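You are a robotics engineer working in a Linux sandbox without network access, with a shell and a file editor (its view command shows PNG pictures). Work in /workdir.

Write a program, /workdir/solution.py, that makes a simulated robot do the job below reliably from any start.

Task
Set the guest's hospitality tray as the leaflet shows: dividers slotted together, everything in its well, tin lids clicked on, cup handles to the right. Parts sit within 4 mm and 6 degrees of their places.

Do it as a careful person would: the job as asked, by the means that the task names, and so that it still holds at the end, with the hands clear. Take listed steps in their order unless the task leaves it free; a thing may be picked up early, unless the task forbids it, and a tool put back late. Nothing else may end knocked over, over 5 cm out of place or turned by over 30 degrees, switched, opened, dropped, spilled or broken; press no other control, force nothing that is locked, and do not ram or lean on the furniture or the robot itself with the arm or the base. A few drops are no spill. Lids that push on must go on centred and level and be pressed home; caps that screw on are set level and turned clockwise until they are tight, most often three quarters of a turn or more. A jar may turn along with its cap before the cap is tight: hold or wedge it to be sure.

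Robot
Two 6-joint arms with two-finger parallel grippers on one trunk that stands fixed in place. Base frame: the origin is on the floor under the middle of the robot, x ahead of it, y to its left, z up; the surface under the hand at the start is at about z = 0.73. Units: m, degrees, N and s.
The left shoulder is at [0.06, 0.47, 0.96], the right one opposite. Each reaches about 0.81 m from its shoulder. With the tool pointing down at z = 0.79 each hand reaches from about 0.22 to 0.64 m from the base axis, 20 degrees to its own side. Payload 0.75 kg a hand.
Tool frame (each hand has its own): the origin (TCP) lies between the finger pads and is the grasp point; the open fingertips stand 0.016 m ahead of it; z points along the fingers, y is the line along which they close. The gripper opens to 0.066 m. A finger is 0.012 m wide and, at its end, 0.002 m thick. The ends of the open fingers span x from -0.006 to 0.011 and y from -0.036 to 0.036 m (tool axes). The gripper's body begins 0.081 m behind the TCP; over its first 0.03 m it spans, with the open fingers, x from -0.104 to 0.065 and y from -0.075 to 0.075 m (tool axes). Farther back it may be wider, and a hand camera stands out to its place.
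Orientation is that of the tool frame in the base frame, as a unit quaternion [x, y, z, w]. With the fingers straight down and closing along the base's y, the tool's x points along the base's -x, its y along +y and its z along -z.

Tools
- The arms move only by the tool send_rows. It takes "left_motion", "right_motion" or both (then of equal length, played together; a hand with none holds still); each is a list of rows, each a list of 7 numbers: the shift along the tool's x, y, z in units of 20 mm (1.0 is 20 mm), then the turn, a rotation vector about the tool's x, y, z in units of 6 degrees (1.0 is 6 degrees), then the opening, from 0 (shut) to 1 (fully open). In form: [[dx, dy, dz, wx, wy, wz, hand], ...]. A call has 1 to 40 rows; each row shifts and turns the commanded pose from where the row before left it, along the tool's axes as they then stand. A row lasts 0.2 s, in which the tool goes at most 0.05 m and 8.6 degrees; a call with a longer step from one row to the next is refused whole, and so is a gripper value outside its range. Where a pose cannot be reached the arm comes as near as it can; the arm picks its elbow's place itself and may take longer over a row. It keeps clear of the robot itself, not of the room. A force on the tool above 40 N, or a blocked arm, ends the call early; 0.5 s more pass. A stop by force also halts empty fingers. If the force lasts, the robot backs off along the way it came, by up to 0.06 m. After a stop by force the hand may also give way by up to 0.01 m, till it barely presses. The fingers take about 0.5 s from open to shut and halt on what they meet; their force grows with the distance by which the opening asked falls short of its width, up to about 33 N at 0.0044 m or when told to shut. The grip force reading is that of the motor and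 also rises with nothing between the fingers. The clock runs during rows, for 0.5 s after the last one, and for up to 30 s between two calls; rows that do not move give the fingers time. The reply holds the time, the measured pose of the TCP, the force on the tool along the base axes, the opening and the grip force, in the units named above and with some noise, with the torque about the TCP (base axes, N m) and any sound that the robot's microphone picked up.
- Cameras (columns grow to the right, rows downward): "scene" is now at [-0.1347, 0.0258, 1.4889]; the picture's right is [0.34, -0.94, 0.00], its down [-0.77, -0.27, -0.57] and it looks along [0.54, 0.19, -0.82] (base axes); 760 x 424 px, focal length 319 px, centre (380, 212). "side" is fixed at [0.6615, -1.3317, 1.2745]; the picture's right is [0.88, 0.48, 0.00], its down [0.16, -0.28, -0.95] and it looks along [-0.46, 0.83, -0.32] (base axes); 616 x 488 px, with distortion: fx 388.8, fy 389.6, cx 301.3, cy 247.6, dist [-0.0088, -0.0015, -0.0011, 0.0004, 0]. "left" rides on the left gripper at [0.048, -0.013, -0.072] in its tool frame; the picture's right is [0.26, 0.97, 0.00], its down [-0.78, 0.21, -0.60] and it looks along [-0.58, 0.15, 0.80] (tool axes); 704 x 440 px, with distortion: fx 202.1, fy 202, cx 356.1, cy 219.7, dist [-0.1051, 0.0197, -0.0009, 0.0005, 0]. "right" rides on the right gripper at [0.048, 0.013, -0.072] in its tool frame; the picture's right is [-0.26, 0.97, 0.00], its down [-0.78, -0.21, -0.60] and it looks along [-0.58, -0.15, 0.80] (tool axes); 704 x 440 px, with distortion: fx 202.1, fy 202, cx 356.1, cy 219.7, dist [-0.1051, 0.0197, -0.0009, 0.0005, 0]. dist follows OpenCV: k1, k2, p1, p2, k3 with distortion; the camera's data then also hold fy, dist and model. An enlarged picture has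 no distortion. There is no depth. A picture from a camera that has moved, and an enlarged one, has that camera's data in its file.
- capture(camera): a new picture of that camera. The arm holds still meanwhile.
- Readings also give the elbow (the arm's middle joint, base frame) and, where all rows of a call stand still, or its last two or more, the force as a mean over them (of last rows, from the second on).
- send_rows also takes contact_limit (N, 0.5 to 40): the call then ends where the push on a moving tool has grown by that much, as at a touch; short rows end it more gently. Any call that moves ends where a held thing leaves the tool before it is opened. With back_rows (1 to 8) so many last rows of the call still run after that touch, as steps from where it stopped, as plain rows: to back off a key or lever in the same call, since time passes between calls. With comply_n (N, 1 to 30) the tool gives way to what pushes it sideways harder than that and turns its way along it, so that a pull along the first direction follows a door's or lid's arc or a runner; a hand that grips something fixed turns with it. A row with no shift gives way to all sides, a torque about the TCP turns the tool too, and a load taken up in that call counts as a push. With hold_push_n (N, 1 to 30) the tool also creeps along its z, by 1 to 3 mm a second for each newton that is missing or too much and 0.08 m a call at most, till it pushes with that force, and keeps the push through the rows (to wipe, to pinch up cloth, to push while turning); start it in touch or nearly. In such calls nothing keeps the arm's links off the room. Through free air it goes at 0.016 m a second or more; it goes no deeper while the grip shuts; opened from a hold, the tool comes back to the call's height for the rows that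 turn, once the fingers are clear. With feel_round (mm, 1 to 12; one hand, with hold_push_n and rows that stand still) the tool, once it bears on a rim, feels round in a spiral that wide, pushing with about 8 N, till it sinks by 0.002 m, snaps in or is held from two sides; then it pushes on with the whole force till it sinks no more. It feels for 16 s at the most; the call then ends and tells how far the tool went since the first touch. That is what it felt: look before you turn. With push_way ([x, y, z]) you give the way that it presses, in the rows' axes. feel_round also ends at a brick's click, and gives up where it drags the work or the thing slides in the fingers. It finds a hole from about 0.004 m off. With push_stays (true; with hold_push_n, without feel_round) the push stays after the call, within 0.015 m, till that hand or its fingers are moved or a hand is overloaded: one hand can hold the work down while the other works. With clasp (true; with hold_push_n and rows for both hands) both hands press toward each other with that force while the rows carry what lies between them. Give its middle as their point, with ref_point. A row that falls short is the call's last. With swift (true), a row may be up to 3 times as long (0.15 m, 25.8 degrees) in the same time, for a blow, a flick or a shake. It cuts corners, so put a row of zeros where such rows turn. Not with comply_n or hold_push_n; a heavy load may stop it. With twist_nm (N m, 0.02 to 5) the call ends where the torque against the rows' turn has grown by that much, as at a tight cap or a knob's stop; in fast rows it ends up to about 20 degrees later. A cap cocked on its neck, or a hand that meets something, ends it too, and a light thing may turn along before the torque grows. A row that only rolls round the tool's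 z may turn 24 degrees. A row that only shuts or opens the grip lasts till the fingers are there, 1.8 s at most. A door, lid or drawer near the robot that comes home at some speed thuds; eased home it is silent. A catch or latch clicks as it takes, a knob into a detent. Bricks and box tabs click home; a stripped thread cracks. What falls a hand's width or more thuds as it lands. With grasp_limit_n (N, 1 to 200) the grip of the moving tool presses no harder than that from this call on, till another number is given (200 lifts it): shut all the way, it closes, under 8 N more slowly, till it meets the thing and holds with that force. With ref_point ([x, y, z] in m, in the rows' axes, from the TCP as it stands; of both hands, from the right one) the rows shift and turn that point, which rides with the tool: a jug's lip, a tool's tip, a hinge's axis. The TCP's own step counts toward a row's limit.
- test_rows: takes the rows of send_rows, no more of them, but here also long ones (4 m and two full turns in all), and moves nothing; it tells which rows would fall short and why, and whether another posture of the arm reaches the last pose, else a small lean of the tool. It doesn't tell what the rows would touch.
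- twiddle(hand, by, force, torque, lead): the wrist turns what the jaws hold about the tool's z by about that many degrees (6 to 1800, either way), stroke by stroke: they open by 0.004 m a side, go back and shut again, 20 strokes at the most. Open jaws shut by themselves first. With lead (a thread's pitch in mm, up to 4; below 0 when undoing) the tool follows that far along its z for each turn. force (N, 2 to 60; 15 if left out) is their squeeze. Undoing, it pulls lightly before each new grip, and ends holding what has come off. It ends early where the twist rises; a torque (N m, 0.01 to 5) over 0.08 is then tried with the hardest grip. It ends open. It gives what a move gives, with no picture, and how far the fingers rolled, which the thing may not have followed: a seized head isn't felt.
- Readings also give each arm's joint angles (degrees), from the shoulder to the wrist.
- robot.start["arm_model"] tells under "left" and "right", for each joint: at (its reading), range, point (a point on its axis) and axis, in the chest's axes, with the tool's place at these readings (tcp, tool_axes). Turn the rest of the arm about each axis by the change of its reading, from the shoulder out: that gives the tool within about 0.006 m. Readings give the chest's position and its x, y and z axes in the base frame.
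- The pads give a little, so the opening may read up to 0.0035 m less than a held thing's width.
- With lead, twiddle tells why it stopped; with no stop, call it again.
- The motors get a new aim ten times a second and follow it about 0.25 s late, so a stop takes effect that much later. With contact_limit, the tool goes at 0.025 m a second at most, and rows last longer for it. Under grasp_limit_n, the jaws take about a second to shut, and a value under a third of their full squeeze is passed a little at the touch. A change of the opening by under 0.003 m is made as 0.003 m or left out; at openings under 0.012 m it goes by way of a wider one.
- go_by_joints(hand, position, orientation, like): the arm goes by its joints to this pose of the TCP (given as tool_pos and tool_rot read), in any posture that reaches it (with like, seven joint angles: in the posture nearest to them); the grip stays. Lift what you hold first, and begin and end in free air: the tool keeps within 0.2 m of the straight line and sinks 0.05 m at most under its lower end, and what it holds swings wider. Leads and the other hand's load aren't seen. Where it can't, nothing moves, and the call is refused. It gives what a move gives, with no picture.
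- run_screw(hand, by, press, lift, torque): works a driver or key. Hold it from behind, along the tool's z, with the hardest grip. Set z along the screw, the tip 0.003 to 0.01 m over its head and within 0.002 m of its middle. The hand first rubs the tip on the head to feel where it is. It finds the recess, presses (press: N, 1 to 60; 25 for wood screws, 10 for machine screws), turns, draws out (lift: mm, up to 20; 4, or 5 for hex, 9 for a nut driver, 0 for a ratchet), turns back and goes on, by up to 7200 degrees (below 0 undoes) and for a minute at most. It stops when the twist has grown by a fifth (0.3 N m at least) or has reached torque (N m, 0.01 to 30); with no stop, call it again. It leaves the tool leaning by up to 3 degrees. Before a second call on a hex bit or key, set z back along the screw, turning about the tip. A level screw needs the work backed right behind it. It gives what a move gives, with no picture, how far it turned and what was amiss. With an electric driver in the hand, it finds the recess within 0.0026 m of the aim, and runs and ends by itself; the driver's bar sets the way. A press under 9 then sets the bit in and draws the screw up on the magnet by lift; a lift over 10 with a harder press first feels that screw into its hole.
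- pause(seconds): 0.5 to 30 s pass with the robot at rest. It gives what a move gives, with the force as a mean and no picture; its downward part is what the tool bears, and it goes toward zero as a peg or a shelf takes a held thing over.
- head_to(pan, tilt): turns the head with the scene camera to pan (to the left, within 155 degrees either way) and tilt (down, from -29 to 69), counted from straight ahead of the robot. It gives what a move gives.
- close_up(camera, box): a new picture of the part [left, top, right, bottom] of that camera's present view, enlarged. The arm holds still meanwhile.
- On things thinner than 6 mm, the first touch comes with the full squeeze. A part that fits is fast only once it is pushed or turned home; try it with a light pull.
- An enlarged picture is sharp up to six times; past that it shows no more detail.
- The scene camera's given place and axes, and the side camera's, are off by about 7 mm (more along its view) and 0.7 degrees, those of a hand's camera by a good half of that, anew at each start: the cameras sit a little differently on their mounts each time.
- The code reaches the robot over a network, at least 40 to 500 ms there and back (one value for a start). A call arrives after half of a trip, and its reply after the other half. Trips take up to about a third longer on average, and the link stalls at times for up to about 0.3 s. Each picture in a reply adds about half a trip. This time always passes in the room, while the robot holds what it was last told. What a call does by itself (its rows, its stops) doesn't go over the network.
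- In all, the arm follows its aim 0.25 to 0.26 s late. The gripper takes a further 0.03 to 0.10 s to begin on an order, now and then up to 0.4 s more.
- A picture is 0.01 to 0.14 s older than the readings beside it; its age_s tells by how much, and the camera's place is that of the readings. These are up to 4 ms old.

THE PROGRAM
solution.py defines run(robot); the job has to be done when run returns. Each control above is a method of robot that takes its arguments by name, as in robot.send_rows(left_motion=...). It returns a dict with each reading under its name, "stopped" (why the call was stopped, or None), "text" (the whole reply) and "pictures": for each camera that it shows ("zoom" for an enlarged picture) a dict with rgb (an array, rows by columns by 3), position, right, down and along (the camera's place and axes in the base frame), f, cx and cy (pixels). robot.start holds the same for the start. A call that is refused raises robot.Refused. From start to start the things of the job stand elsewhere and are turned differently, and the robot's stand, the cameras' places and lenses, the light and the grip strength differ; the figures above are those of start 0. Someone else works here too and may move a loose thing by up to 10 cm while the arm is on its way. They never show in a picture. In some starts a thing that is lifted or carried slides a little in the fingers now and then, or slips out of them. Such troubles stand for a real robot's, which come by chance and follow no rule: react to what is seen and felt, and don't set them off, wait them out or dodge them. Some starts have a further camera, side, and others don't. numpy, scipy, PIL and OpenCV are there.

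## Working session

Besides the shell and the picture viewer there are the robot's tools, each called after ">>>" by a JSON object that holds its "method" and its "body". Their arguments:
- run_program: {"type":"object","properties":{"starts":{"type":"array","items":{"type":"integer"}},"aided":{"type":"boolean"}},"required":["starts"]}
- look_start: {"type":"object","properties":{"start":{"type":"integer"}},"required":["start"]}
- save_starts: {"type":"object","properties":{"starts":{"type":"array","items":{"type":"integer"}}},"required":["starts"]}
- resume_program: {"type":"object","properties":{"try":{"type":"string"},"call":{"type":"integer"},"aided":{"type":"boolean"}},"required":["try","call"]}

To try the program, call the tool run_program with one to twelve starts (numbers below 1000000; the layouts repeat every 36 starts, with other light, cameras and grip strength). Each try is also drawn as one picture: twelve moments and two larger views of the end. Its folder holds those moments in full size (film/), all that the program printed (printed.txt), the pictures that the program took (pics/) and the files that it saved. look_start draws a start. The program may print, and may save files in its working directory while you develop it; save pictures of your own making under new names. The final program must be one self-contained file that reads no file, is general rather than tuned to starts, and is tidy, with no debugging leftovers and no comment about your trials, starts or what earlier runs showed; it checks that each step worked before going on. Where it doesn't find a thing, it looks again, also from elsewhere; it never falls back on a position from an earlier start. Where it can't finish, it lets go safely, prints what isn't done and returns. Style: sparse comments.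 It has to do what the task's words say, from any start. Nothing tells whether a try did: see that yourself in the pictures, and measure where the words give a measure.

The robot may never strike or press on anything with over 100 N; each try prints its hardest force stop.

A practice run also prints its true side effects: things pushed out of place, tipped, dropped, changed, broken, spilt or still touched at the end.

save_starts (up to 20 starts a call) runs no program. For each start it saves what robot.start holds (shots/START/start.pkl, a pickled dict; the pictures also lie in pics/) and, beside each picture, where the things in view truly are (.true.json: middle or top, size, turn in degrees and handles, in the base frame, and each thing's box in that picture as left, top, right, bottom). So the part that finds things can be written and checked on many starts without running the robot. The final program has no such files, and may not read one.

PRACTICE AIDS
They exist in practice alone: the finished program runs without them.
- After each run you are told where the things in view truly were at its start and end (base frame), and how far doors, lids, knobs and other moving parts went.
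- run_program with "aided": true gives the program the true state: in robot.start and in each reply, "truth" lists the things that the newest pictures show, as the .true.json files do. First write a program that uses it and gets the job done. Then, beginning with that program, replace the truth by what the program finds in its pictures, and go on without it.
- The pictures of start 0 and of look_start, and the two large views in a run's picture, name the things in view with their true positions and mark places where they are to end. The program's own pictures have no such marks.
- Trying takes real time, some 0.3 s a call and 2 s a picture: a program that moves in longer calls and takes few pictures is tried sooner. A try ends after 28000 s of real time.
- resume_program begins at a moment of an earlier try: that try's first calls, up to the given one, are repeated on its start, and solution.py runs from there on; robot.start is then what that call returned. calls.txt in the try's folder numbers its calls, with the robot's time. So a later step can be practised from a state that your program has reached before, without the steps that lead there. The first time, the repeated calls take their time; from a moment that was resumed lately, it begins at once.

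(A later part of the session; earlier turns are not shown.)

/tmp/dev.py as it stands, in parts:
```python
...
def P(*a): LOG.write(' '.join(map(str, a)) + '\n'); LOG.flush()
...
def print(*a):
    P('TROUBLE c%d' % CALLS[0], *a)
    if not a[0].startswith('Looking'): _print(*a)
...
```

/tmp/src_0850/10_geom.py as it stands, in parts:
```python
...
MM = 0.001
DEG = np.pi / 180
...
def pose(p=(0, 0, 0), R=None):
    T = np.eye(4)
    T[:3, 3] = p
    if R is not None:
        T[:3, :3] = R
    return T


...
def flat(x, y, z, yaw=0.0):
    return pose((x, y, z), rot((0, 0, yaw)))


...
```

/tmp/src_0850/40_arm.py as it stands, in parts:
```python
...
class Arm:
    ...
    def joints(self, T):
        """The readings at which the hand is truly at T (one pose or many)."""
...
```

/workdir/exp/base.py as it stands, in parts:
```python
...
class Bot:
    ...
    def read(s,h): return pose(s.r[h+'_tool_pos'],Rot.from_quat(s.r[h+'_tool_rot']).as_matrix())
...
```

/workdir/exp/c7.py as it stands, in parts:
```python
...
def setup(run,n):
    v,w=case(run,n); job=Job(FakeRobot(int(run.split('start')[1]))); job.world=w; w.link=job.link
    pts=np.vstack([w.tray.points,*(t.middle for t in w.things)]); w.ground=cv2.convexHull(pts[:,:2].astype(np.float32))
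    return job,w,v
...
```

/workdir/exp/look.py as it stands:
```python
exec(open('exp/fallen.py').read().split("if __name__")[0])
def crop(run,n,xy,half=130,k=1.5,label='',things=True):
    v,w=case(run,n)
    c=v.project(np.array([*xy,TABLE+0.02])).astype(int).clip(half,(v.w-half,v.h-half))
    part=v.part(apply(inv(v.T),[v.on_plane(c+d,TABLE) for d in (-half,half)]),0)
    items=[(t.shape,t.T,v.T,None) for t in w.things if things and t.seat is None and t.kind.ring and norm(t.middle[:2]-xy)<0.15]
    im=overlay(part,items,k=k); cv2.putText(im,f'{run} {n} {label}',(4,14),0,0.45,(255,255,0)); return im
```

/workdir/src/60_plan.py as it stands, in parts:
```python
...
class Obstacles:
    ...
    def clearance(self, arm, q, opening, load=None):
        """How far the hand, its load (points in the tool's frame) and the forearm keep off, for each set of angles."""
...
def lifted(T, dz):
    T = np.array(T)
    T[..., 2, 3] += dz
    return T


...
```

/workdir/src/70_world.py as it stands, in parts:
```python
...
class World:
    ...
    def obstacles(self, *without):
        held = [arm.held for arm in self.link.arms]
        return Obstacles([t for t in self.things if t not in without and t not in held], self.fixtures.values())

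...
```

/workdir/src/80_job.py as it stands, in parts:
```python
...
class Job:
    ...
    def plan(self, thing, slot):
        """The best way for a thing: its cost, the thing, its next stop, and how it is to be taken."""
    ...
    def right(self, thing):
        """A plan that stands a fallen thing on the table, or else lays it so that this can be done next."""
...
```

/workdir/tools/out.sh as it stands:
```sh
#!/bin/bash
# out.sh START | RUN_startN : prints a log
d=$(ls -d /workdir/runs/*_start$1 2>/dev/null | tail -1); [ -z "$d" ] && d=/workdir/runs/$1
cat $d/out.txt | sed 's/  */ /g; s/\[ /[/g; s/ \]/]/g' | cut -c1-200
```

```bash
cd /workdir; for s in 21 6 11 13; do echo == $s; tools/out.sh 045_start$s | grep -E "^(DROP|TROUBLE|PICK|PUT|DONE|OK|MISPL| FALLEN|SEAT|JUDGE|PLACED)" | cut -c1-130 | grep -v "test drop" | head -70; done
```

```text
== 21
PICK c21 saucer left [237.16 408.58 730.09] w16 grasp [52.51 15.92 26.5] lean 54 q [1. 54. 100. -15. 80. 82.]
PUT c57 saucer [24. -44.75 7.55] tilt 0
PICK c86 saucer left [289.62 264.06 730.15] w16 grasp [29.69 45.43 26.58] lean 50 q [-5. 48. 110. -50. 63. 69.]
TROUBLE c109 Looking again: the fingers did not get the saucer.
PICK c123 saucer left [291.41 265.2 730.18] w16 grasp [29.69 45.43 26.58] lean 50 q [-5. 48. 110. -50. 63. 69.]
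PUT c148 saucer [-116. -44.75 7.55] tilt 0
PICK c182 cup left [402.29 308.7 730.64] w66 grasp [1.65 0. 54.22] lean 6 q [-26. 34. 106. 6. 36. -23.]
PUT c207 cup [24. -44.75 15.25] tilt 0
DROP c210 cup row 25 of 28 [329.55 -55.15 799.66] w 0.0
 FALLEN c226 cup 0.83 [338.12 -68.87 772.8] tilt 43
PICK c245 cup right [321.59 -55.33 756.81] w66 grasp [-1.92 -1.61 50.] lean 44 q [37. 58. 70. 48. 71. -100.]
PUT c269 cup [24. -44.75 15.25] tilt 0
PICK c316 cup left [422.54 207.51 730.47] w66 grasp [2.17 -1.25 54.] lean 0 q [-36. 46. 83. 2. 52. -13.]
PUT c340 cup [-116. -44.75 15.25] tilt 0
DROP c343 cup row 18 of 20 [334.19 85.83 777.45] w 0.0
 FALLEN c357 cup 0.82 [328.74 85.67 771.93] tilt 1
PICK c372 cup left [328.39 85.97 745.18] w66 grasp [2.46 0.43 54.] lean 0 q [-55. 47. 77. 2. 57. 32.]
PUT c391 cup [-116. -44.75 15.25] tilt 0
PICK c420 bottle left [536.72 237.33 730.14] w44 grasp [1.43 -0.83 157.22] lean 6 q [-26. 47. 58. 1. 70. 6.]
PUT c438 bottle [-76. 59.25 7.55] tilt 0
DROP c441 bottle row 5 of 16 [502.85 142.84 818.03] w 0.0
PICK c456 bottle left [532.03 227.79 730.06] w44 grasp [1.43 -0.83 157.22] lean 6 q [-27. 47. 58. 2. 69. 5.]
PUT c475 bottle [-76. 59.25 7.55] tilt 0
PICK c512 bottle left [634.79 274.44 729.96] w44 grasp [0.73 -0.27 157.34] lean 12 q [-19. 62. 32. 1. 75. 4.]
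PUT c530 bottle [-140. 59.25 7.55] tilt 0
DROP c533 bottle row 20 of 23 [436.47 105.94 788.81] w 0.0
 FALLEN c548 bottle 0.68 [404.89 77.12 765.91] tilt 77
 FALLEN c548 bottle 0.66 [399.75 76.04 772.39] tilt 76
 FALLEN c548 bottle 0.70 [404.23 76.99 766.76] tilt 77
 FALLEN c548 bottle 0.63 [405.66 77.26 764.94] tilt 77
PICK c552 bottle left [436.41 39.71 739.54] w44 grasp [1.55 -0.56 157.22] lean 4 q [-49. 62. 29. 3. 86. -1.]
PUT c571 bottle [-76. 59.25 7.55] tilt 0
TROUBLE c604 Looking again: the left arm has met something.
PUTBACK c629
 FALLEN c638 bottle 0.51 [402.72 53.36 768.21] tilt 88
 FALLEN c638 bottle 0.54 [404.24 53.65 766.31] tilt 89
 FALLEN c638 bottle 0.53 [522.79 26.81 753.65] tilt 89
 FALLEN c638 bottle 0.54 [405.16 53.84 765.14] tilt 89
PICK c641 bottle right [440.49 122.09 771.35] w66 grasp [4.92 2.84 68.17] lean 41 q [47. 69. 49. 48. 46. 148.]
PUT c669 bottle [-76. 59.25 7.55] tilt 0
PICK c707 bottle left [434.28 44.2 741.21] w44 grasp [0.56 1.55 157.22] lean 5 q [-49. 57. 38. 3. 81. -4.]
PUT c727 bottle [-76. 59.25 7.55] tilt 0
 FALLEN c796 bottle 0.42 [445.79 -85.69 799.53] tilt 104
 FALLEN c799 bottle 0.44 [511.95 24.6 761.63] tilt 86
 FALLEN c802 bottle 0.56 [292.56 -46.23 823.12] tilt 19
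TROUBLE c802 Looking again: what looked like the bottle is something else.
 FALLEN c816 bottle 0.50 [516.08 23.73 762.67] tilt 93
 FALLEN c816 bottle 0.49 [513.49 24.01 762.91] tilt 95
 FALLEN c816 bottle 0.45 [512.98 24.29 764.49] tilt 94
 FALLEN c816 bottle 0.47 [508.1 25.15 769.97] tilt 93
TROUBLE c816 GAVE UP bottle
 FALLEN c823 bottle 0.50 [512.48 25.91 765.34] tilt 91
 FALLEN c823 bottle 0.44 [508.44 25.31 769.3] tilt 92
 FALLEN c823 bottle 0.46 [515.58 24.29 761.65] tilt 93
 FALLEN c823 bottle 0.48 [508.85 24.78 778.99] tilt 92
TROUBLE c823 Not done: long divider, short divider, strong capsule, strong capsule, mild capsule, mild capsule, milk, milk, green 
== 6
PICK c22 saucer left [326.62 402.94 730.12] w16 grasp [52.51 15.92 26.5] lean 54 q [1. 63. 75. -16. 94. 77.]
PUT c54 saucer [24. -44.75 7.55] tilt 0
PICK c79 saucer left [315.02 243.79 730.27] w16 grasp [43.44 32.54 26.58] lean 50 q [-14. 56. 90. -37. 73. 67.]
PUT c102 saucer [-116. -44.75 7.55] tilt 0
PICK c138 cup left [480. 292.11 730.75] w66 grasp [0.78 0. 54.34] lean 12 q [-25. 41. 94. 7. 32. -13.]
PUT c156 cup [24. -44.75 15.25] tilt 0
DROP c159 cup row 14 of 21 [389.42 -44.49 822.82] w 0.0
 FALLEN c174 cup 0.92 [421.13 -3.25 773.28] tilt 0
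PICK c194 cup right [422.29 -3.23 745.75] w66 grasp [-1.63 0.29 54.22] lean 6 q [51. 68. 36. 5. 69. -44.]
PUT c212 cup [24. -44.75 15.25] tilt 0
PICK c249 cup left [438.74 204.08 730.22] w66 grasp [2.5 0. 54.] lean 0 q [-36. 47. 81. 2. 51. -43.]
PUT c270 cup [-116. -44.75 15.25] tilt 0
DROP c273 cup row 17 of 20 [358.8 69.09 789.7] w 0.0
 FALLEN c287 cup 0.79 [353.27 62.62 772.96] tilt 63
TROUBLE c293 Looking again: the cup is out of reach.
 FALLEN c308 cup 0.80 [353.52 62.56 772.56] tilt 63
TROUBLE c316 Looking again: the cup is out of reach.
 FALLEN c331 cup 0.78 [352.93 62.6 773.47] tilt 63
TROUBLE c337 Looking again: the cup is out of reach.
 FALLEN c352 cup 0.81 [353.63 62.56 772.42] tilt 63
TROUBLE c356 Looking again: the cup is out of reach.
 FALLEN c370 cup 0.82 [353.15 62.6 773.14] tilt 63
TROUBLE c374 Looking again: the cup is out of reach.
 FALLEN c388 cup 0.81 [353.42 62.61 772.72] tilt 63
TROUBLE c392 Looking again: the cup is out of reach.
 FALLEN c406 cup 0.80 [353.11 62.61 773.15] tilt 63
TROUBLE c406 GAVE UP cup
PICK c406 bottle left [673.17 411.09 730.21] w44 grasp [0.78 0. 157.34] lean 12 q [-7. 62. 32. 4. 73. -1.]
PUT c431 bottle [-76. 59.25 7.55] tilt 0
PICK c467 bottle left [694.47 293.71 730.24] w44 grasp [-0.91 0.33 157.33] lean 24 q [-16. 63. 33. -0. 59. 11.]
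PUT c493 bottle [-140. 59.25 7.55] tilt 0
DROP c496 bottle row 20 of 22 [463.54 91.05 774.71] w 0.0
 FALLEN c510 cup 0.78 [353.01 62.56 773.13] tilt 63
 FALLEN c510 bottle 0.73 [469.17 94.28 810.31] tilt 0
PICK c510 bottle left [469.71 94.32 732.16] w44 grasp [1.25 -2.17 157.] lean 0 q [-44. 57. 41. 3. 81. 19.]
PUT c532 bottle [-140. 59.25 7.55] tilt 0
 FALLEN c589 cup 0.74 [352.45 62.6 774.03] tilt 63
TROUBLE c589 Not done: long divider, short divider, strong capsule, strong capsule, mild capsule, mild capsule, milk, milk, green 
== 11
PICK c23 saucer left [366.54 498.29 730.16] w16 grasp [37.13 39.59 26.58] lean 50 q [23. 62. 74. -21. 90. 71.]
PUT c57 saucer [24. -44.75 7.55] tilt 0
PICK c85 saucer left [360.16 331.81 730.2] w16 grasp [21.35 49.9 26.58] lean 50 q [10. 51. 101. -48. 66. 66.]
PUT c109 saucer [-116. -44.75 7.55] tilt 0
PICK c146 cup left [490.48 450.71 730.29] w66 grasp [2.46 -0.43 54.] lean 0 q [-1. 42. 90. -2. 47. -76.]
PUT c169 cup [24. -44.75 15.25] tilt 0
DROP c172 cup row 19 of 33 [447.26 166.84 813.62] w 0.0
 FALLEN c187 cup 0.81 [434.53 185.64 769.39] tilt 57
PICK c193 cup left [455.36 197.04 752.89] w66 grasp [2.35 0.86 50.] lean 57 q [-60. 54. 91. 69. 62. -105.]
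PUT c220 cup [24. -44.75 15.25] tilt 0
TROUBLE c221 Looking again: the left arm was stopped: stopped in row 4 (left hand): the held thing left the tool; the commanded po
 FALLEN c235 cup 0.77 [447.95 210.9 763.82] tilt 70
 FALLEN c241 cup 0.57 [440.96 208.79 772.42] tilt 66
PICK c241 cup left [416.27 202.47 761.56] w66 grasp [-4.93 0.87 48.72] lean 15 q [-29. 56. 65. -9. 72. -41.]
PUT c268 cup [24. -44.75 15.25] tilt 0
PICK c300 cup right [343.34 37.39 744.87] w66 grasp [-1.63 -0.29 54.22] lean 6 q [63. 69. 35. -6. 75. 77.]
PUT c336 cup [24. -44.75 15.25] tilt 0
PICK c377 cup left [491.39 363.87 730.25] w66 grasp [2.35 0.86 54.] lean 0 q [-13. 44. 86. -2. 49. 76.]
PUT c402 cup [-116. -44.75 15.25] tilt 0
DROP c405 cup row 9 of 12 [348.24 180.45 775.54] w 0.0
 FALLEN c419 cup 0.81 [389.93 213.98 783.11] tilt 13
PICK c430 cup left [385.92 210.35 754.38] w66 grasp [2.46 0.43 54.] lean 13 q [-30. 40. 90. -18. 55. 68.]
PUT c448 cup [-116. -44.75 15.25] tilt 0
PICK c477 bottle left [579.23 295.05 730.15] w44 grasp [2.35 -0.86 157.] lean 0 q [-17. 54. 45. -2. 80. 3.]
PUT c502 bottle [-76. 59.25 7.55] tilt 0
DROP c505 bottle row 8 of 12 [447.84 135.88 774.1] w 0.0
 FALLEN c521 bottle 0.67 [400.11 111.5 766.38] tilt 90
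 FALLEN c521 bottle 0.71 [411.03 113.63 753.17] tilt 92
PICK c524 bottle left [476.6 117.39 769.48] w66 grasp [7.44 -0. 65.85] lean 12 q [-50. 53. 72. 12. 55. 118.]
PUT c549 bottle [-301.23 -6.81 27.32] tilt 90
DROP c552 bottle row 26 of 29 [393.69 359.27 797.81] w 0.0
 FALLEN c566 bottle 0.82 [453.95 339.36 750.9] tilt 91
PICK c574 cup left [346.21 176.34 744.83] w66 grasp [2.46 0.43 54.] lean 0 q [-45. 37. 96. -2. 47. 50.]
PUT c593 cup [-116. -44.75 15.25] tilt 0
PICK c628 bottle left [380.69 367.69 754.84] w66 grasp [-4.7 1.71 68.72] lean 37 q [-19. 64. 62. 2. 90. 3.]
PUT c648 bottle [-76. 59.25 7.55] tilt 0
PICK c691 bottle left [448.15 133.94 740.93] w44 grasp [0.86 2.35 157.] lean 0 q [-40. 45. 59. -2. 75. 3.]
PUT c712 bottle [-76. 59.25 7.55] tilt 0
TROUBLE c713 Looking again: the left arm was stopped: stopped (left hand): the held thing left the tool; the commanded pose is now
 FALLEN c729 bottle 0.86 [460.79 138.15 804.85] tilt 0
PICK c729 bottle left [460.52 138.12 726.7] w44 grasp [1.92 -1.61 157.] lean 0 q [-38. 48. 58. -2. 74. 3.]
PUT c752 bottle [-76. 59.25 7.55] tilt 0
PICK c787 bottle left [698.33 370.81 730.25] w44 grasp [-0.96 0.17 157.33] lean 24 q [-7. 59. 39. -3. 57. 4.]
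PUT c808 bottle [-140. 59.25 7.55] tilt 0
DROP c811 bottle row 14 of 16 [453.43 197.6 772.38] w 0.0
 FALLEN c826 bottle 0.50 [317.5 161.61 820.31] tilt 33
 FALLEN c826 bottle 0.46 [320.71 163.78 816.2] tilt 32
 FALLEN c826 bottle 0.45 [307.65 157.44 832.97] tilt 32
TROUBLE c826 GAVE UP cup
TROUBLE c826 GAVE UP bottle
 FALLEN c833 bottle 0.51 [310.54 163.41 829.22] tilt 31
 FALLEN c833 bottle 0.48 [313.62 163.96 824.06] tilt 31
 FALLEN c833 bottle 0.46 [454.8 132.68 824.96] tilt 40
 FALLEN c833 bottle 0.49 [317.79 162.56 821.23] tilt 32
TROUBLE c833 GAVE UP saucer
 FALLEN c840 bottle 0.49 [306.35 157.74 837.82] tilt 30
 FALLEN c840 bottle 0.51 [313.54 164.42 824.02] tilt 31
 FALLEN c840 bottle 0.40 [453.39 132.65 822.86] tilt 43
 FALLEN c840 bottle 0.50 [316.71 163.5 822.42] tilt 32
TROUBLE c840 Not done: long divider, short divider, strong capsule, strong capsule, mild capsule, mild capsule, milk, milk, green 
== 13
PICK c23 saucer left [246.63 468.44 729.99] w16 grasp [43.9 32.92 26.5] lean 54 q [21. 53. 100. -16. 79. 81.]
PUT c58 saucer [24. -44.75 7.55] tilt 0
PICK c85 saucer left [291.93 280.94 730.09] w16 grasp [21.35 49.9 26.58] lean 50 q [3. 46. 117. -59. 57. 72.]
PUT c108 saucer [-116. -44.75 7.55] tilt 0
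PICK c144 cup left [411.22 357.93 729.76] w66 grasp [2.5 0. 54.] lean 0 q [-16. 35. 105. -2. 40. -34.]
PUT c162 cup [24. -44.75 15.25] tilt 0
DROP c165 cup row 11 of 23 [411.6 144.59 816.93] w 0.0
 FALLEN c179 cup 0.86 [426.05 210.01 776.93] tilt 19
PICK c193 cup left [423.96 200.52 751.97] w66 grasp [2.17 -1.25 54.] lean 19 q [-26. 39. 94. -29. 42. 47.]
PUT c223 cup [24. -44.75 15.25] tilt 0
PICK c267 cup left [418.41 270.77 729.72] w66 grasp [2.46 0.43 54.] lean 0 q [-27. 40. 95. -2. 45. -41.]
PUT c290 cup [-116. -44.75 15.25] tilt 0
DROP c293 cup row 14 of 19 [327.16 136.57 785.06] w 0.0
 FALLEN c307 cup 0.86 [309.41 123.64 772.21] tilt 63
PICK c313 cup left [325.36 142.88 760.79] w66 grasp [-3.44 0.61 49.62] lean 22 q [-64. 48. 81. 19. 64. 57.]
PUT c338 cup [-116. -44.75 15.25] tilt 0
TROUBLE c371 Looking again: the cup's handle is not to be seen.
PICK c386 cup left [318.38 127.51 744.58] w66 grasp [2.46 0.43 54.] lean 0 q [-52. 40. 90. -2. 49. 34.]
PUT c404 cup [-116. -44.75 15.25] tilt 0
PICK c440 cup left [316.81 127.65 744.71] w66 grasp [2.5 0. 54.] lean 0 q [-52. 40. 90. -2. 49. -27.]
PUT c459 cup [-116. -44.75 15.25] tilt 0
PICK c489 bottle left [550.3 245.24 730.09] w44 grasp [2.35 -0.86 157.] lean 0 q [-24. 52. 49. -1. 78. -4.]
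PUT c508 bottle [-76. 59.25 7.55] tilt 0
DROP c511 bottle row 11 of 14 [418.35 88.82 768.79] w 0.0
 FALLEN c527 bottle 0.72 [511.68 80.9 786.03] tilt 79
PICK c530 bottle left [431.61 86.41 775.58] w66 grasp [-4.35 3.65 68.17] lean 35 q [-29. 79. 22. -35. 88. -9.]
PUT c562 bottle [-76. 59.25 7.55] tilt 0
PICK c603 bottle left [419.99 84.51 740.72] w44 grasp [1.92 1.61 157.] lean 0 q [-46. 49. 53. -1. 78. 4.]
PUT c631 bottle [-76. 59.25 7.55] tilt 0
PICK c661 bottle left [632.02 531.33 730.24] w44 grasp [1.63 0.29 157.22] lean 6 q [7. 58. 39. -1. 77. -3.]
PUT c683 bottle [-140. 59.25 7.55] tilt 0
TROUBLE c732 Not done: long divider, short divider, strong capsule, strong capsule, mild capsule, mild capsule, milk, milk, green 
```

```bash
cd /workdir; tools/out.sh 045_start6 | grep -E " c(287|29[0-3]|31[0-6]) " | cut -c1-200; ls runs/045_start6/world*; cat > exp/c10.py <<'E'
exec(open('exp/c7.py').read().split("if __name__")[0])
job,w,v=setup('045_start6',287)
t=[t for t in w.things if t.kind.name=='cup' and t.fallen][0]
print(t.T.round(3))
slot=[s for s in w.slots if s.kind is t.kind][1]; slot.base.thing=[x for x in w.things if x.kind.name=='saucer' and x.seat is not None][0]
T0=t.T.copy()
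for dz in (0,-3.4):
  for turn in (-30,-14,0,14,30):
    t.T=pose(np.array([0,0,dz])*MM)@T0@flat(0,0,0,turn*DEG)
    out=[]
    for arm in job.link.arms:
      for grip in t.kind.lying:
        g=job.grasps[grip]; P=t.T@g.take; q=arm.joints(P)
        room=np.minimum(arm.room(q),arm.room(arm.joints(lifted(P,0.03)))+DEG); down=P[:,2,2]<-np.cos(64*DEG)
        clear=w.obstacles(t).clearance(arm,q,grip.before)
        ok=(room>0)&down
        out.append((arm.name,int(ok.sum()),(np.sort(clear[ok])[::-1][:4]*1000).round(1).tolist()))
    print(dz,turn,out,'plan %.1f right %.1f'%(job.plan(t,slot)[0],job.right(t)[0]))
E
python exp/c10.py
```

```text
 check c287 cup f1280 m0.12 n276 [-0.55 0.01 -0.1 0. -0.02 1.07]
 FALLEN c287 cup 0.79 [353.27 62.62 772.96] tilt 63
 check c287 saucer f1280 m0.83 n241 [-0.71 -0.47 0.24 0.05 -0.12 -0.09]
 check c287 cup f1280 m0.89 n270 [-0.06 0.13 0.1 -0.02 -0.1 0.19]
SURVEY c287 missing [] open [0, 1, 2]
 travel c292 left [313.93 110.43 819.72] err [-0.44 -0.5 0.68 0.07 0.13 0.17]
 fit210 c293 cup m0.73 n168 d [0.8 0.12 0.26 0.37 -0. 0.7] sd [0.22 0.23 0.22]
 fit211 c293 cup m0.73 n169 d [0.02 -0.02 -0.01 -0. 0. 0.] sd [0.21 0.22 0.21]
 HANDLE c293 support 0.37 turned 14
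TROUBLE c293 Looking again: the cup is out of reach.
 travel c311 left [314.18 110.37 841.28] err [0.92 0.15 0.35 -0.15 -0.14 -0.05]
 travel c315 left [314.18 110.37 819.32] err [-1.36 -0.79 0.43 -0.05 -0.05 -0.13]
 fit278 c316 cup m0.73 n168 d [-0.11 -0.45 0.92 0.36 -0.1 0.42] sd [0.22 0.23 0.21]
 fit279 c316 cup m0.73 n167 d [0.01 -0.02 -0.02 -0.01 0.01 0.01] sd [0.21 0.22 0.21]
 HANDLE c316 support 0.38 turned 14
TROUBLE c316 Looking again: the cup is out of reach.
runs/045_start6/world.pkl
runs/045_start6/world174.pkl
runs/045_start6/world287.pkl
runs/045_start6/world308.pkl
runs/045_start6/world331.pkl
runs/045_start6/world352.pkl
runs/045_start6/world370.pkl
runs/045_start6/world388.pkl
runs/045_start6/world406.pkl
runs/045_start6/world510.pkl
runs/045_start6/world589.pkl
[[ 0.592  0.567 -0.573  0.369]
 [-0.726  0.066 -0.685  0.082]
 [-0.35   0.821  0.45   0.76 ]
 [ 0.     0.     0.     1.   ]]
0 -30 [('left', 131, [11.7, 11.3, 11.3, 11.3]), ('right', 68, [11.7, 11.3, 11.0, 10.9])] plan 2.3 right 1.8
0 -14 [('left', 109, [11.8, 11.4, 11.4, 11.3]), ('right', 64, [11.8, 11.4, 11.1, 11.1])] plan 2.9 right 2.1
0 0 [('left', 91, [9.6, 9.3, 9.2, 9.2]), ('right', 57, [9.6, 9.3, 9.0, 9.0])] plan 3.0 right 2.3
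0 14 [('left', 71, [2.7, 2.4, 2.3, 2.3]), ('right', 53, [2.7, 2.3, 2.1, 2.0])] plan 6.8 right 6.2
0 30 [('left', 49, [-4.2, -4.2, -4.3, -4.5]), ('right', 49, [-4.3, -4.6, -4.8, -4.8])] plan inf right inf
-3.4 -30 [('left', 127, [8.3, 7.9, 7.9, 7.9]), ('right', 67, [8.3, 7.9, 7.6, 7.5])] plan 3.2 right 2.7
-3.4 -14 [('left', 107, [8.4, 8.0, 8.0, 7.9]), ('right', 61, [8.4, 8.0, 7.7, 7.6])] plan 3.4 right 2.6
-3.4 0 [('left', 88, [6.2, 5.9, 5.8, 5.8]), ('right', 56, [6.2, 5.9, 5.6, 5.6])] plan 3.9 right 3.2
-3.4 14 [('left', 67, [-0.7, -1.0, -1.1, -1.1]), ('right', 52, [-0.7, -1.1, -1.3, -1.4])] plan inf right inf
-3.4 30 [('left', 47, [-7.6, -7.6, -7.7, -7.9]), ('right', 48, [-7.7, -8.0, -8.2, -8.2])] plan inf right inf
```

```bash
cd /workdir; tools/out.sh 045_start13 | awk '/PUT c562/,/PICK c661/' | grep -v -E "^ (lower|straight|travel)" | cut -c1-170 | head -50
```

```text
PUT c562 bottle [-76. 59.25 7.55] tilt 0
 fit445 c567 bottle m0.64 n341 d [0.36 0.31 -0.4 0.55 -0.49 0.03] sd [0.28 0.33 0.1]
 fit446 c567 tray m0.72 n493 d [0.2 -0.1 0.26 0. 0.02 0.05] sd [0.16 0.44 0.22]
 look_down c567 thing-goal [1.86 2.49 17.22] tilt 1.5 w 52.1
 fit447 c576 bottle m0.66 n352 d [-0.13 -0.15 -0.07 -0.02 0.05 -0.01] sd [0.29 0.31 0.09]
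 fit448 c576 tray m0.75 n533 d [0.33 -0.06 0.13 0.01 -0. 0.03] sd [0.12 0.42 0.18]
 look_down c576 thing-goal [-0.8 0.58 8.75] tilt 0.9 w 52.1
 push c590 5 at [420.31 85.22 741.69] F [8.2 -4.7 14.9]
 sink c590 err [-0.24 -1.05 4.1 0.18 -0.73 -0.23] F [8.2 -4.7 14.9]
 fit449 c593 bottle m0.69 n325 d [-0.04 -0.11 -0.02 -0.05 0.03 0.01] sd [0.29 0.33 0.09]
 fit450 c593 tray m0.72 n482 d [-0.11 -0.34 0.53 -0.06 0.05 0.02] sd [0.13 0.79 0.24]
 look_down c593 thing-goal [-0.31 -0.78 3.91] tilt 0.6 w 52.1
 grip c594 w 61.2 f 0.1
 fit451 c602 tray m0.84 n308 d [0.01 -0.35 0.09 -0. 0.01 0.02] sd [0.3 0.25 0.24]
 fit452 c603 bottle m0.73 n186 d [-0.14 -0.57 -1.27 0.18 0.49 -0.] sd [0.37 0.43 0.13]
 MISPLACED c603 bottle [1.55 -0.51 3.12 -0.11] tilt 0.3 t 604
PICK c603 bottle left [419.99 84.51 740.72] w44 grasp [1.92 1.61 157.] lean 0 q [-46. 49. 53. -1. 78. 4.]
 fit453 c606 bottle m0.49 n148 d [2.1 2.64 0.22 0.32 -0.29 0.] sd [0.16 0.18 0.42]
 fit454 c606 bottle m0.76 n231 d [2.11 1.57 -2.12 -0.71 0.12 -0.] sd [0.16 0.19 0.38]
 fit455 c611 bottle m0.73 n286 d [-0.01 0.32 0.08 0.1 0.14 0.01] sd [0.1 0.13 0.23]
 grip c627 w 29.6 f 32.9
 fit456 c631 bottle m0.66 n192 d [2.68 -3.07 0.71 -0.77 -0.61 -0.03] sd [0.15 0.18 0.24]
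 HELD [-4.05 0.16 -0.81 0.01 -0.98 0.03] w 29.6
PUT c631 bottle [-76. 59.25 7.55] tilt 0
 fit457 c635 bottle m0.65 n279 d [-0.04 -0.13 -0.02 -0.05 0.02 -0.] sd [0.17 0.2 0.25]
 fit458 c635 tray m0.85 n950 d [0.42 -0.08 -0.1 0. -0.05 -0.02] sd [0.14 0.16 0.25]
 look_down c635 thing-goal [-0.75 0.04 20.18] tilt 0.3 w 29.6
 fit459 c640 bottle m0.66 n287 d [0.01 -0.06 -0. -0.03 -0. 0.] sd [0.17 0.19 0.24]
 fit460 c640 tray m0.84 n934 d [-0.16 0.28 -0.1 0.02 0. -0.03] sd [0.14 0.16 0.22]
 look_down c640 thing-goal [-0.02 -0.18 9.97] tilt 0.1 w 29.6
 push c652 5 at [421.26 84.76 738.64] F [6.8 -5.6 14.4]
 sink c652 err [0.65 -1.33 1.05 -0.02 0.19 1.01] F [6.8 -5.6 14.4]
 fit461 c655 bottle m0.70 n270 d [-0.05 0.4 -0.03 0.16 0.02 -0.] sd [0.16 0.19 0.25]
 fit462 c655 tray m0.82 n898 d [-0.33 -0.18 -0.1 -0.01 0.01 0.04] sd [0.13 0.17 0.28]
 look_down c655 thing-goal [0.83 -0.79 1.31] tilt 0.3 w 29.6
 grip c656 w 36.9 f 0.1
 fit463 c660 tray m0.89 n573 d [0.06 0.16 -0.08 0.01 -0.01 -0.01] sd [0.2 0.27 0.29]
 fit464 c661 bottle m0.69 n283 d [0.16 0.29 -0.44 -0.17 -0.06 -0.] sd [0.1 0.13 0.26]
 fit465 c661 bottle m0.71 n290 d [0.16 0.32 -0.47 -0.15 -0.05 0.] sd [0.11 0.13 0.26]
 PLACED c661 bottle [0.66 0.62 0.78 1.12] tilt 0.3 t 651
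PICK c661 bottle left [632.02 531.33 730.24] w44 grasp [1.63 0.29 157.22] lean 6 q [7. 58. 39. -1. 77. -3.]
```

```bash
cd /workdir; grep -n -i -B2 -A8 "pickle\|HANDLE" dev/common.py dev/full.py | cut -c1-220 | head -70; sed -n 95,160p src/70_world.py
```

```text
dev/common.py-1-
dev/common.py-2-
dev/common.py:3:import pickle, time, traceback, os
dev/common.py-4-np.set_printoptions(precision=2, suppress=True, linewidth=200)
dev/common.py-5-LOG = open('out.txt', 'w')
dev/common.py-6-def P(*a): LOG.write(' '.join(map(str, a)) + '\n'); LOG.flush()
dev/common.py-7-def mmdeg(d): return np.r_[d[:3] / MM, d[3:] / DEG].round(2)
dev/common.py-8-CALLS = [0]
dev/common.py-9-_call = Link.call
dev/common.py-10-def call(self, name, **kw):
dev/common.py-11-    q0 = [a.pose for a in self.arms]
--
dev/common.py-25-    if CALLS[0] > QUIET[0] and not SURVEYING[0]:
dev/common.py-26-        P('     fit%d c%d %-8s m%.2f n%d d' % (NFIT[0], CALLS[0], NAME.get(round(shape.size * 1e5 + shape.height * 1e7), type(shape).__name__) if hasattr(shape, "height") else "fingers", f.match, f.count
dev/common.py:27:        if isinstance(shape, TrayShape) and f.match < 0.65: pickle.dump((prior, cov, [(v.rgb, v.f, v.c, v.dist, v.told, C, m) for v, C, m in sights]), open('bad%d.pkl' % NFIT[0], 'wb'))
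dev/common.py-28-        if SAVE[0]:
dev/common.py-29-            ims = []
dev/common.py-30-            for view, C, mask in sights:
dev/common.py-31-                k = min(3, 700 / max(view.w, view.h))
dev/common.py-32-                im = (255 * (view.rgb / 255.) ** 0.7)
dev/common.py-33-                if mask is not None: im[mask > 0] = im[mask > 0] * 0.7 + (0, 0, 60)
dev/common.py-34-                im = cv2.resize(im.astype(np.uint8), None, fx=k, fy=k, interpolation=cv2.INTER_CUBIC)
dev/common.py-35-                uv, n, J = sample(shape, f.T, view, C, mask, step_for(shape, f.T, view, C, 3))
--
dev/common.py-68-    v = _pano(self, *a, **k)
dev/common.py-69-    if not SURVEYING[0]: return v
dev/common.py:70:    pickle.dump(dict(rgb=v.rgb, f=v.f[0], cx=v.c[0] + .5, cy=v.c[1] + .5, position=v.told[:3, 3], right=v.told[:3, 0], down=v.told[:3, 1], along=v.told[:3, 2]), open('pano.pkl' if not os.path.exists('pan
dev/common.py-71-    return v
dev/common.py-72-Link.panorama = panorama
dev/common.py-73-STEPS = []
dev/common.py-74-_step = Arm.step
dev/common.py-75-def step_(arm, q, free=True):
dev/common.py-76-    q0 = arm.q.copy(); a0 = None if arm.aim is None else arm.aim.copy()
dev/common.py-77-    _step(arm, q, free)
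dev/common.py-78-    STEPS.append(dict(c=CALLS[0], arm=arm.name, q0=q0, want=np.array(q), q=arm.q.copy(), aim=arm.aim.copy(), a0=a0, free=free, held=arm.held and arm.held.kind.name, F=arm.force))
dev/common.py:79:    if len(STEPS) % 10 == 0: pickle.dump(STEPS, open('steps.pkl', 'wb'))
dev/common.py-80-    if VERBOSE[0]:
dev/common.py-81-        H = arm.hold if arm.held else pose(PAD)
dev/common.py-82-        P('      step c%d' % CALLS[0], 'dq', np.degrees(q - q0), 'miss', np.degrees(arm.q - q), 'xyz', mmdeg(gap(arm.pose @ H, arm.truly(np.array(q)) @ H))[:3], 'F', arm.force, '' if free else 'touch')
dev/common.py-83-Arm.step = step_
dev/common.py-84-VERBOSE = [0]
dev/common.py-85-traced(Job, 'lower', lambda job, r, arm, T, point, *a: P('    lower c%d err' % CALLS[0], mmdeg(gap(arm.pose @ point, T @ point))))
dev/common.py-86-traced(Job, 'sink', lambda job, r, arm, T, *a: P('    sink c%d err' % CALLS[0], mmdeg(gap(arm.pose @ arm.hold, T @ arm.hold)), 'F', arm.force))
dev/common.py-87-traced(Job, 'look_down', lambda job, r, arm, slot: P('    look_down c%d' % CALLS[0], 'thing-goal', mmdeg(gap(arm.held.T, job.world.goal(slot)))[:3], 'tilt %.1f' % (tilt_of(arm.held.T) / DEG), 'w %.1f' % 
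--
dev/common.py-95-    finally:
dev/common.py-96-        SURVEYING[0] = 0
dev/common.py:97:        pickle.dump(dict(things=[(t.kind.name, t.T) for t in w.things], seats=[t.seat for t in w.things], fixtures=w.fixtures, head=w.head), open('world%d.pkl' % CALLS[0] if os.path.exists('world.pkl') e
dev/common.py-98-World.survey = survey
dev/common.py-99-_seam = seam
dev/common.py-100-def seam(view, C, mask, lid):
dev/common.py-101-    r = _seam(view, C, mask, lid)
dev/common.py-102-    eye = apply(inv(lid.T), C[:3, 3])
dev/common.py-103-    P('  SEAM c%d %.3f angle %.0f far %.0f' % (CALLS[0], r, np.degrees(np.arctan2(np.hypot(*eye[:2]) - 0.024, eye[2])), norm(eye) / MM))
dev/common.py-104-    return r
dev/common.py-105-_ff = fit_fallen
--
dev/full.py-2-traced(Job, 'recover', lambda job, r, *a: (QUIET.__setitem__(0, 0), P('SURVEY c%d missing' % CALLS[0], [k.name for k in job.world.missing()], 'open', [i for i, s in enumerate(job.world.slots) if not s.thing
dev/full.py-3-traced(Job, 'search', lambda job, r, *a: P('SEARCHED c%d' % CALLS[0]))
dev/full.py:4:_fh = face_handle
dev/full.py:5:def face_handle(cup, *a):
dev/full.py-6-    y = yaw_of(cup.T); r = _fh(cup, *a)
dev/full.py:7:    if not SURVEYING[0]: P('  HANDLE c%d support %.2f turned %.0f' % (CALLS[0], r, wrap(yaw_of(cup.T) - y) / DEG))
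dev/full.py-8-    return r
dev/full.py-9-_att = Job.attempted
dev/full.py-10-def attempted(job, *a):
dev/full.py-11-    r = _att(job, *a)
dev/full.py-12-    if not r and not isinstance(job.upset, Trouble): P(''.join(traceback.format_exception(job.upset)))
dev/full.py-13-    return r
dev/full.py-14-Job.attempted = attempted
        H = -carry(thing.T[:3, 3] - arm.pose[:3, 3]) @ arm.sensitivity()
        pushed = spread(np.array([6, 6, 0.5]), np.array([0.3, 0.3, 2])) + (thing is not self.tray) * spread(np.array([0, 0, 2]), np.array([4, 4, 0]))
        about_middle, fit = carry(thing.T[:3, 3] - thing.middle), None
        shape = (BODIES.get(thing.shape, thing.shape) if thing.rolls else thing.shape).sunk_to(thing.hidden)
        own = thing.cov + thing.rolls * about_middle @ spread(0.7, 3) @ about_middle.T
        for trial_cov in (own, own + pushed):
            trial_S = H @ arm.P @ H.T + trial_cov
            trial = locate(shape, thing.T, trial_S, self.sights(thing, views, arm.pose @ arm.mount, trial_S))
            if trial.good(least):
                fit, cov, S = trial, trial_cov, trial_S
            if trial.good(0.7):
                break
            least = max(least + 0.1, trial.match + 0.12)
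        if fit is None:
            return False
        seen, share = gap(fit.T, thing.T), cov @ np.linalg.inv(S)
        arm.learn(H, S, fit, seen)
        thing.T = nudge(thing.T, share @ seen)
        thing.cov = cov - share @ (S - fit.cov) @ share.T + spread(np.array([0.1, 0.1, 0.05]), np.array([0.01, 0.01, 0.02]))
        if thing.seat is not None:
            thing.seat = inv(self.tray.T) @ thing.T
        self.follow_tray()
        if arm.held:
            arm.held.T = arm.pose @ arm.hold
        return True

    def observe_hold(self, arm, views):
        """Measures how the held thing sits in the fingers, where it may have slid or pivoted."""
        thing, T = arm.held, arm.pose
        thing.T = T @ arm.hold
        about_pads = carry(arm.hold[:3, 3] - PAD)
        for shift, turn, least in (((0.5, 0.15, 0.5), (0.3, 1, 0.2), 0.62), ((4, 0.6, 4), (2, 10, 2), 0.5)):
            cov = turned(arm.hold_cov + about_pads @ spread(np.array(shift), np.array(turn)) @ about_pads.T, T[:3, :3])
            fit = locate(thing.shape.sunk_to(thing.hidden), thing.T, cov, self.sights(thing, views, T @ arm.mount, cov))
            if fit.good(least):
                thing.T, arm.hold, arm.hold_cov = fit.T, inv(T) @ fit.T, turned(fit.cov, T[:3, :3].T)
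                return True
        return False

    def guess_hold(self, arm, view):
        """Finds a thing that was picked up lying, and so may have swung far as the fingers shut."""
        thing, T, fits = arm.held, arm.pose, []
        body, about_pads = BODIES.get(thing.shape, thing.shape), carry(arm.hold[:3, 3] - PAD)
        cov = turned(about_pads @ spread(2.5, 5) @ about_pads.T, T[:3, :3])
        for pitch, roll in np.array([(a, b) for a in range(-39, 40, 13) for b in (0, 12, -12)]) * DEG:
            thing.T = T @ pose(PAD, rot((0, pitch, roll))) @ pose(-PAD) @ arm.hold
            sight, = self.sights(thing, [view], T @ arm.mount, cov)
            fit = locate(body, locate(body, thing.T, cov, [sight], 2).T, cov, [sight], 2)
            fits.append((all_round(body, fit.T, *sight) + fit.match - 0.15 * np.hypot(pitch, roll), fit.T, sight))
        _, thing.T, sight = max(fits, key=lambda found: found[0])
        if thing.shape is CUP:
            face_handle(thing, *sight, True)
        arm.hold = inv(T) @ thing.T

    def observe_from_head(self, arm):
        """Measures the held thing against the tray with the head's camera, and tells whether the tray is where it was."""
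        thing, T = arm.held, arm.pose
        view = self.overview(self.link.panorama(self.tray.points))
        tray = self.check(view, self.tray, 2, 0.5, True)
        C, cov = self.tray.T @ inv(tray.T) @ view.T, turned(arm.hold_cov, T[:3, :3]) + spread(0.15, 0.02)
        fit = locate(thing.shape.sunk_to(thing.hidden), thing.T, cov, self.sights(thing, [view], C, cov))
        if tray.good(0.6, 150) and fit.good(0.6, 60):
            thing.T, arm.hold, arm.hold_cov = fit.T, inv(T) @ fit.T, turned(fit.cov, T[:3, :3].T)
        return tray.good(0.6, 150) and norm((tray.T - self.tray.T)[:2, 3]) < 3 * MM

    def overview(self, view):
```

```bash
cd /workdir; sed -n 168,200p src/30_shapes.py; grep -n "def pic_of" -A12 tools/lib.py; grep -n "def overlay" -A16 tools/lib.py; cat exp/c9.py | head -30; python tools/fits.py 045_start6 210 211
```

```text
        ok = np.abs((unit(eye - P) * t).sum(1)) < 0.93
        return P[ok], t[ok]


class Cup(Turned):
    """A round thing with a handle, a bent rod on the side of x."""

    HANDLE = np.insert([(28, 47.2), (38.53, 47.76), (42.62, 45.83), (44.39, 41.76), (44.64, 32.72), (42.24, 29.08), (27, 22.23)], 1, 0, 1)
    ROD, CORE = 3.09, np.linspace(HANDLE[:-1], HANDLE[1:], 6).reshape(-1, 3) * MM

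    def __init__(self, *arguments):
        super().__init__(*arguments)
        rod = np.vstack([self.HANDLE + self.ROD * d for d in np.vstack([np.eye(3), -np.eye(3)])]) * MM
        self.hulls, self.skin = [self.skin, rod], np.vstack([self.skin, rod])
        self.tiers += [(x * MM, 6 * MM, 52 * MM) for x in (33, 39, 45)]

    def handle(self, eye, step):
        P, t = joined([line(a, b, step / 1.5) for a, b in zip(self.HANDLE, self.HANDLE[1:])])
        side = unit(np.cross(t, eye - P)) * self.ROD
        E, t = np.vstack([P + side, P - side]), np.vstack([t, t])
        sight = unit(eye - E)
        apart = np.linalg.norm(np.cross(P[None] - E[:, None], sight[:, None]), axis=-1).min(1)
        ok = ~self.hides(E, eye) & (apart > 0.85 * self.ROD)
        return E[ok], t[ok]

    def edges(self, eye, step):
        return joined([super().edges(eye, step), self.handle(eye, step)])


class Divider(Shape):
    """A board along x with a slot from its upper or lower edge; it may stand in a holder (length, width, height)."""

    def __init__(self, length, slot, slot_up, holder=None):
52:def pic_of(run, call):
53-    if run not in _pics:
54-        calls = [int(l.split()[0]) for l in open(f'/workdir/runs/{run}/calls.txt') if l.split()[-1] in ('capture', 'close_up')]
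55-        files = sorted((p for p in glob.glob(f'/workdir/runs/{run}/pics/*.png') if not p.split('/')[-1].startswith('000')), key=lambda p: int(p.split('/')[-1].split('_')[0]))
56-        _pics[run] = dict(zip(calls[::-1], files[::-1]))
57-    return _pics[run][call]
11:def overlay(view,items,k=1.5,gamma=0.7,crop=None):
12-    im=cv2.resize((255*(view.rgb/255.)**gamma).astype(np.uint8),None,fx=k,fy=k,interpolation=cv2.INTER_CUBIC)
13-    for shape,T,C,mask in items:
14-        uv,n,J=sample(shape,T,view,C,mask,step_for(shape,T,view,C,3))
15-        if not len(uv): continue
16-        o,w=view.edges(uv,n,2)
17-        for p,a,b in zip(uv,o,w):
18-            cv2.circle(im,tuple(np.rint(((p+0.5)*k-0.5)*16).astype(int)),10,(0,255,0) if b>0 and abs(a)<1 else (255,0,0),-1,cv2.LINE_AA,4)
19-    if crop: im=im[int(crop[1]*k):int(crop[3]*k),int(crop[0]*k):int(crop[2]*k)]
20-    return im
21-def grid(ims,cols=2):
22-    h=max(i.shape[0] for i in ims); w=max(i.shape[1] for i in ims); rows=(len(ims)+cols-1)//cols
23-    M=np.zeros((rows*h,cols*w,3),np.uint8)
24-    for k,i in enumerate(ims): M[(k//cols)*h:(k//cols)*h+i.shape[0],(k%cols)*w:(k%cols)*w+i.shape[1]]=i
25-    return M
26-def mmdeg(d): return np.r_[d[:3]/MM,d[3:]/DEG].round(2)
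27-def pano(s):
exec(open('exp/c7.py').read().split("if __name__")[0])
class FA: pass
ims=[]
for run,n,c0,c1,wid in (('043_start4',834,849,868,56.8),('043_start5',849,0,888,55.8)):
    job,w,v=setup(run,n)
    t=[t for t in w.things if t.kind.name=='cup' and t.fallen][0]
    view=load(pic_of(run,c1))
    side='right' if 'start4' in run else 'left'
    mount=pose((0.048,0.013 if side=='right' else -0.013,-0.072),square(np.array([[-0.26,0.97,0],[-0.78,-0.21,-0.6],[-0.58,-0.15,0.8]] if side=='right' else [[0.26,0.97,0],[-0.78,0.21,-0.6],[-0.58,0.15,0.8]]).T))
    a=FA(); a.mount=mount; a.pose=view.T@inv(mount); a.held=t
    for hull in Fingers(wid*MM).hulls: view.cover(view.blind,apply(inv(mount),hull),view.f[0]/50)
    g=job.grasps[t.kind.standing[0]]; want=np.array([3.65,4.35,52.17] if side=='right' else [-4.92,-2.84,52.17])*MM
    k=g.keep[np.linalg.norm(g.keep[:,:3,3]-want,axis=1).argmin()]; a.hold=inv(k); a.hold_cov=spread(1,1.5)
    w.things=[w.tray,t]
    ims.append(overlay(view,[(CUP,a.pose@a.hold,view.T,None)],k=0.65))
    t0=time.time(); w.guess_hold(a,view); ok=w.observe_hold(a,[view]); print(ok,mmdeg(gap(a.hold,inv(k))),'%.0f s'%(time.time()-t0))
    ims.append(overlay(view,[(CUP,a.pose@a.hold,view.T,None)],k=0.65))
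show('a',grid(ims,2))
```

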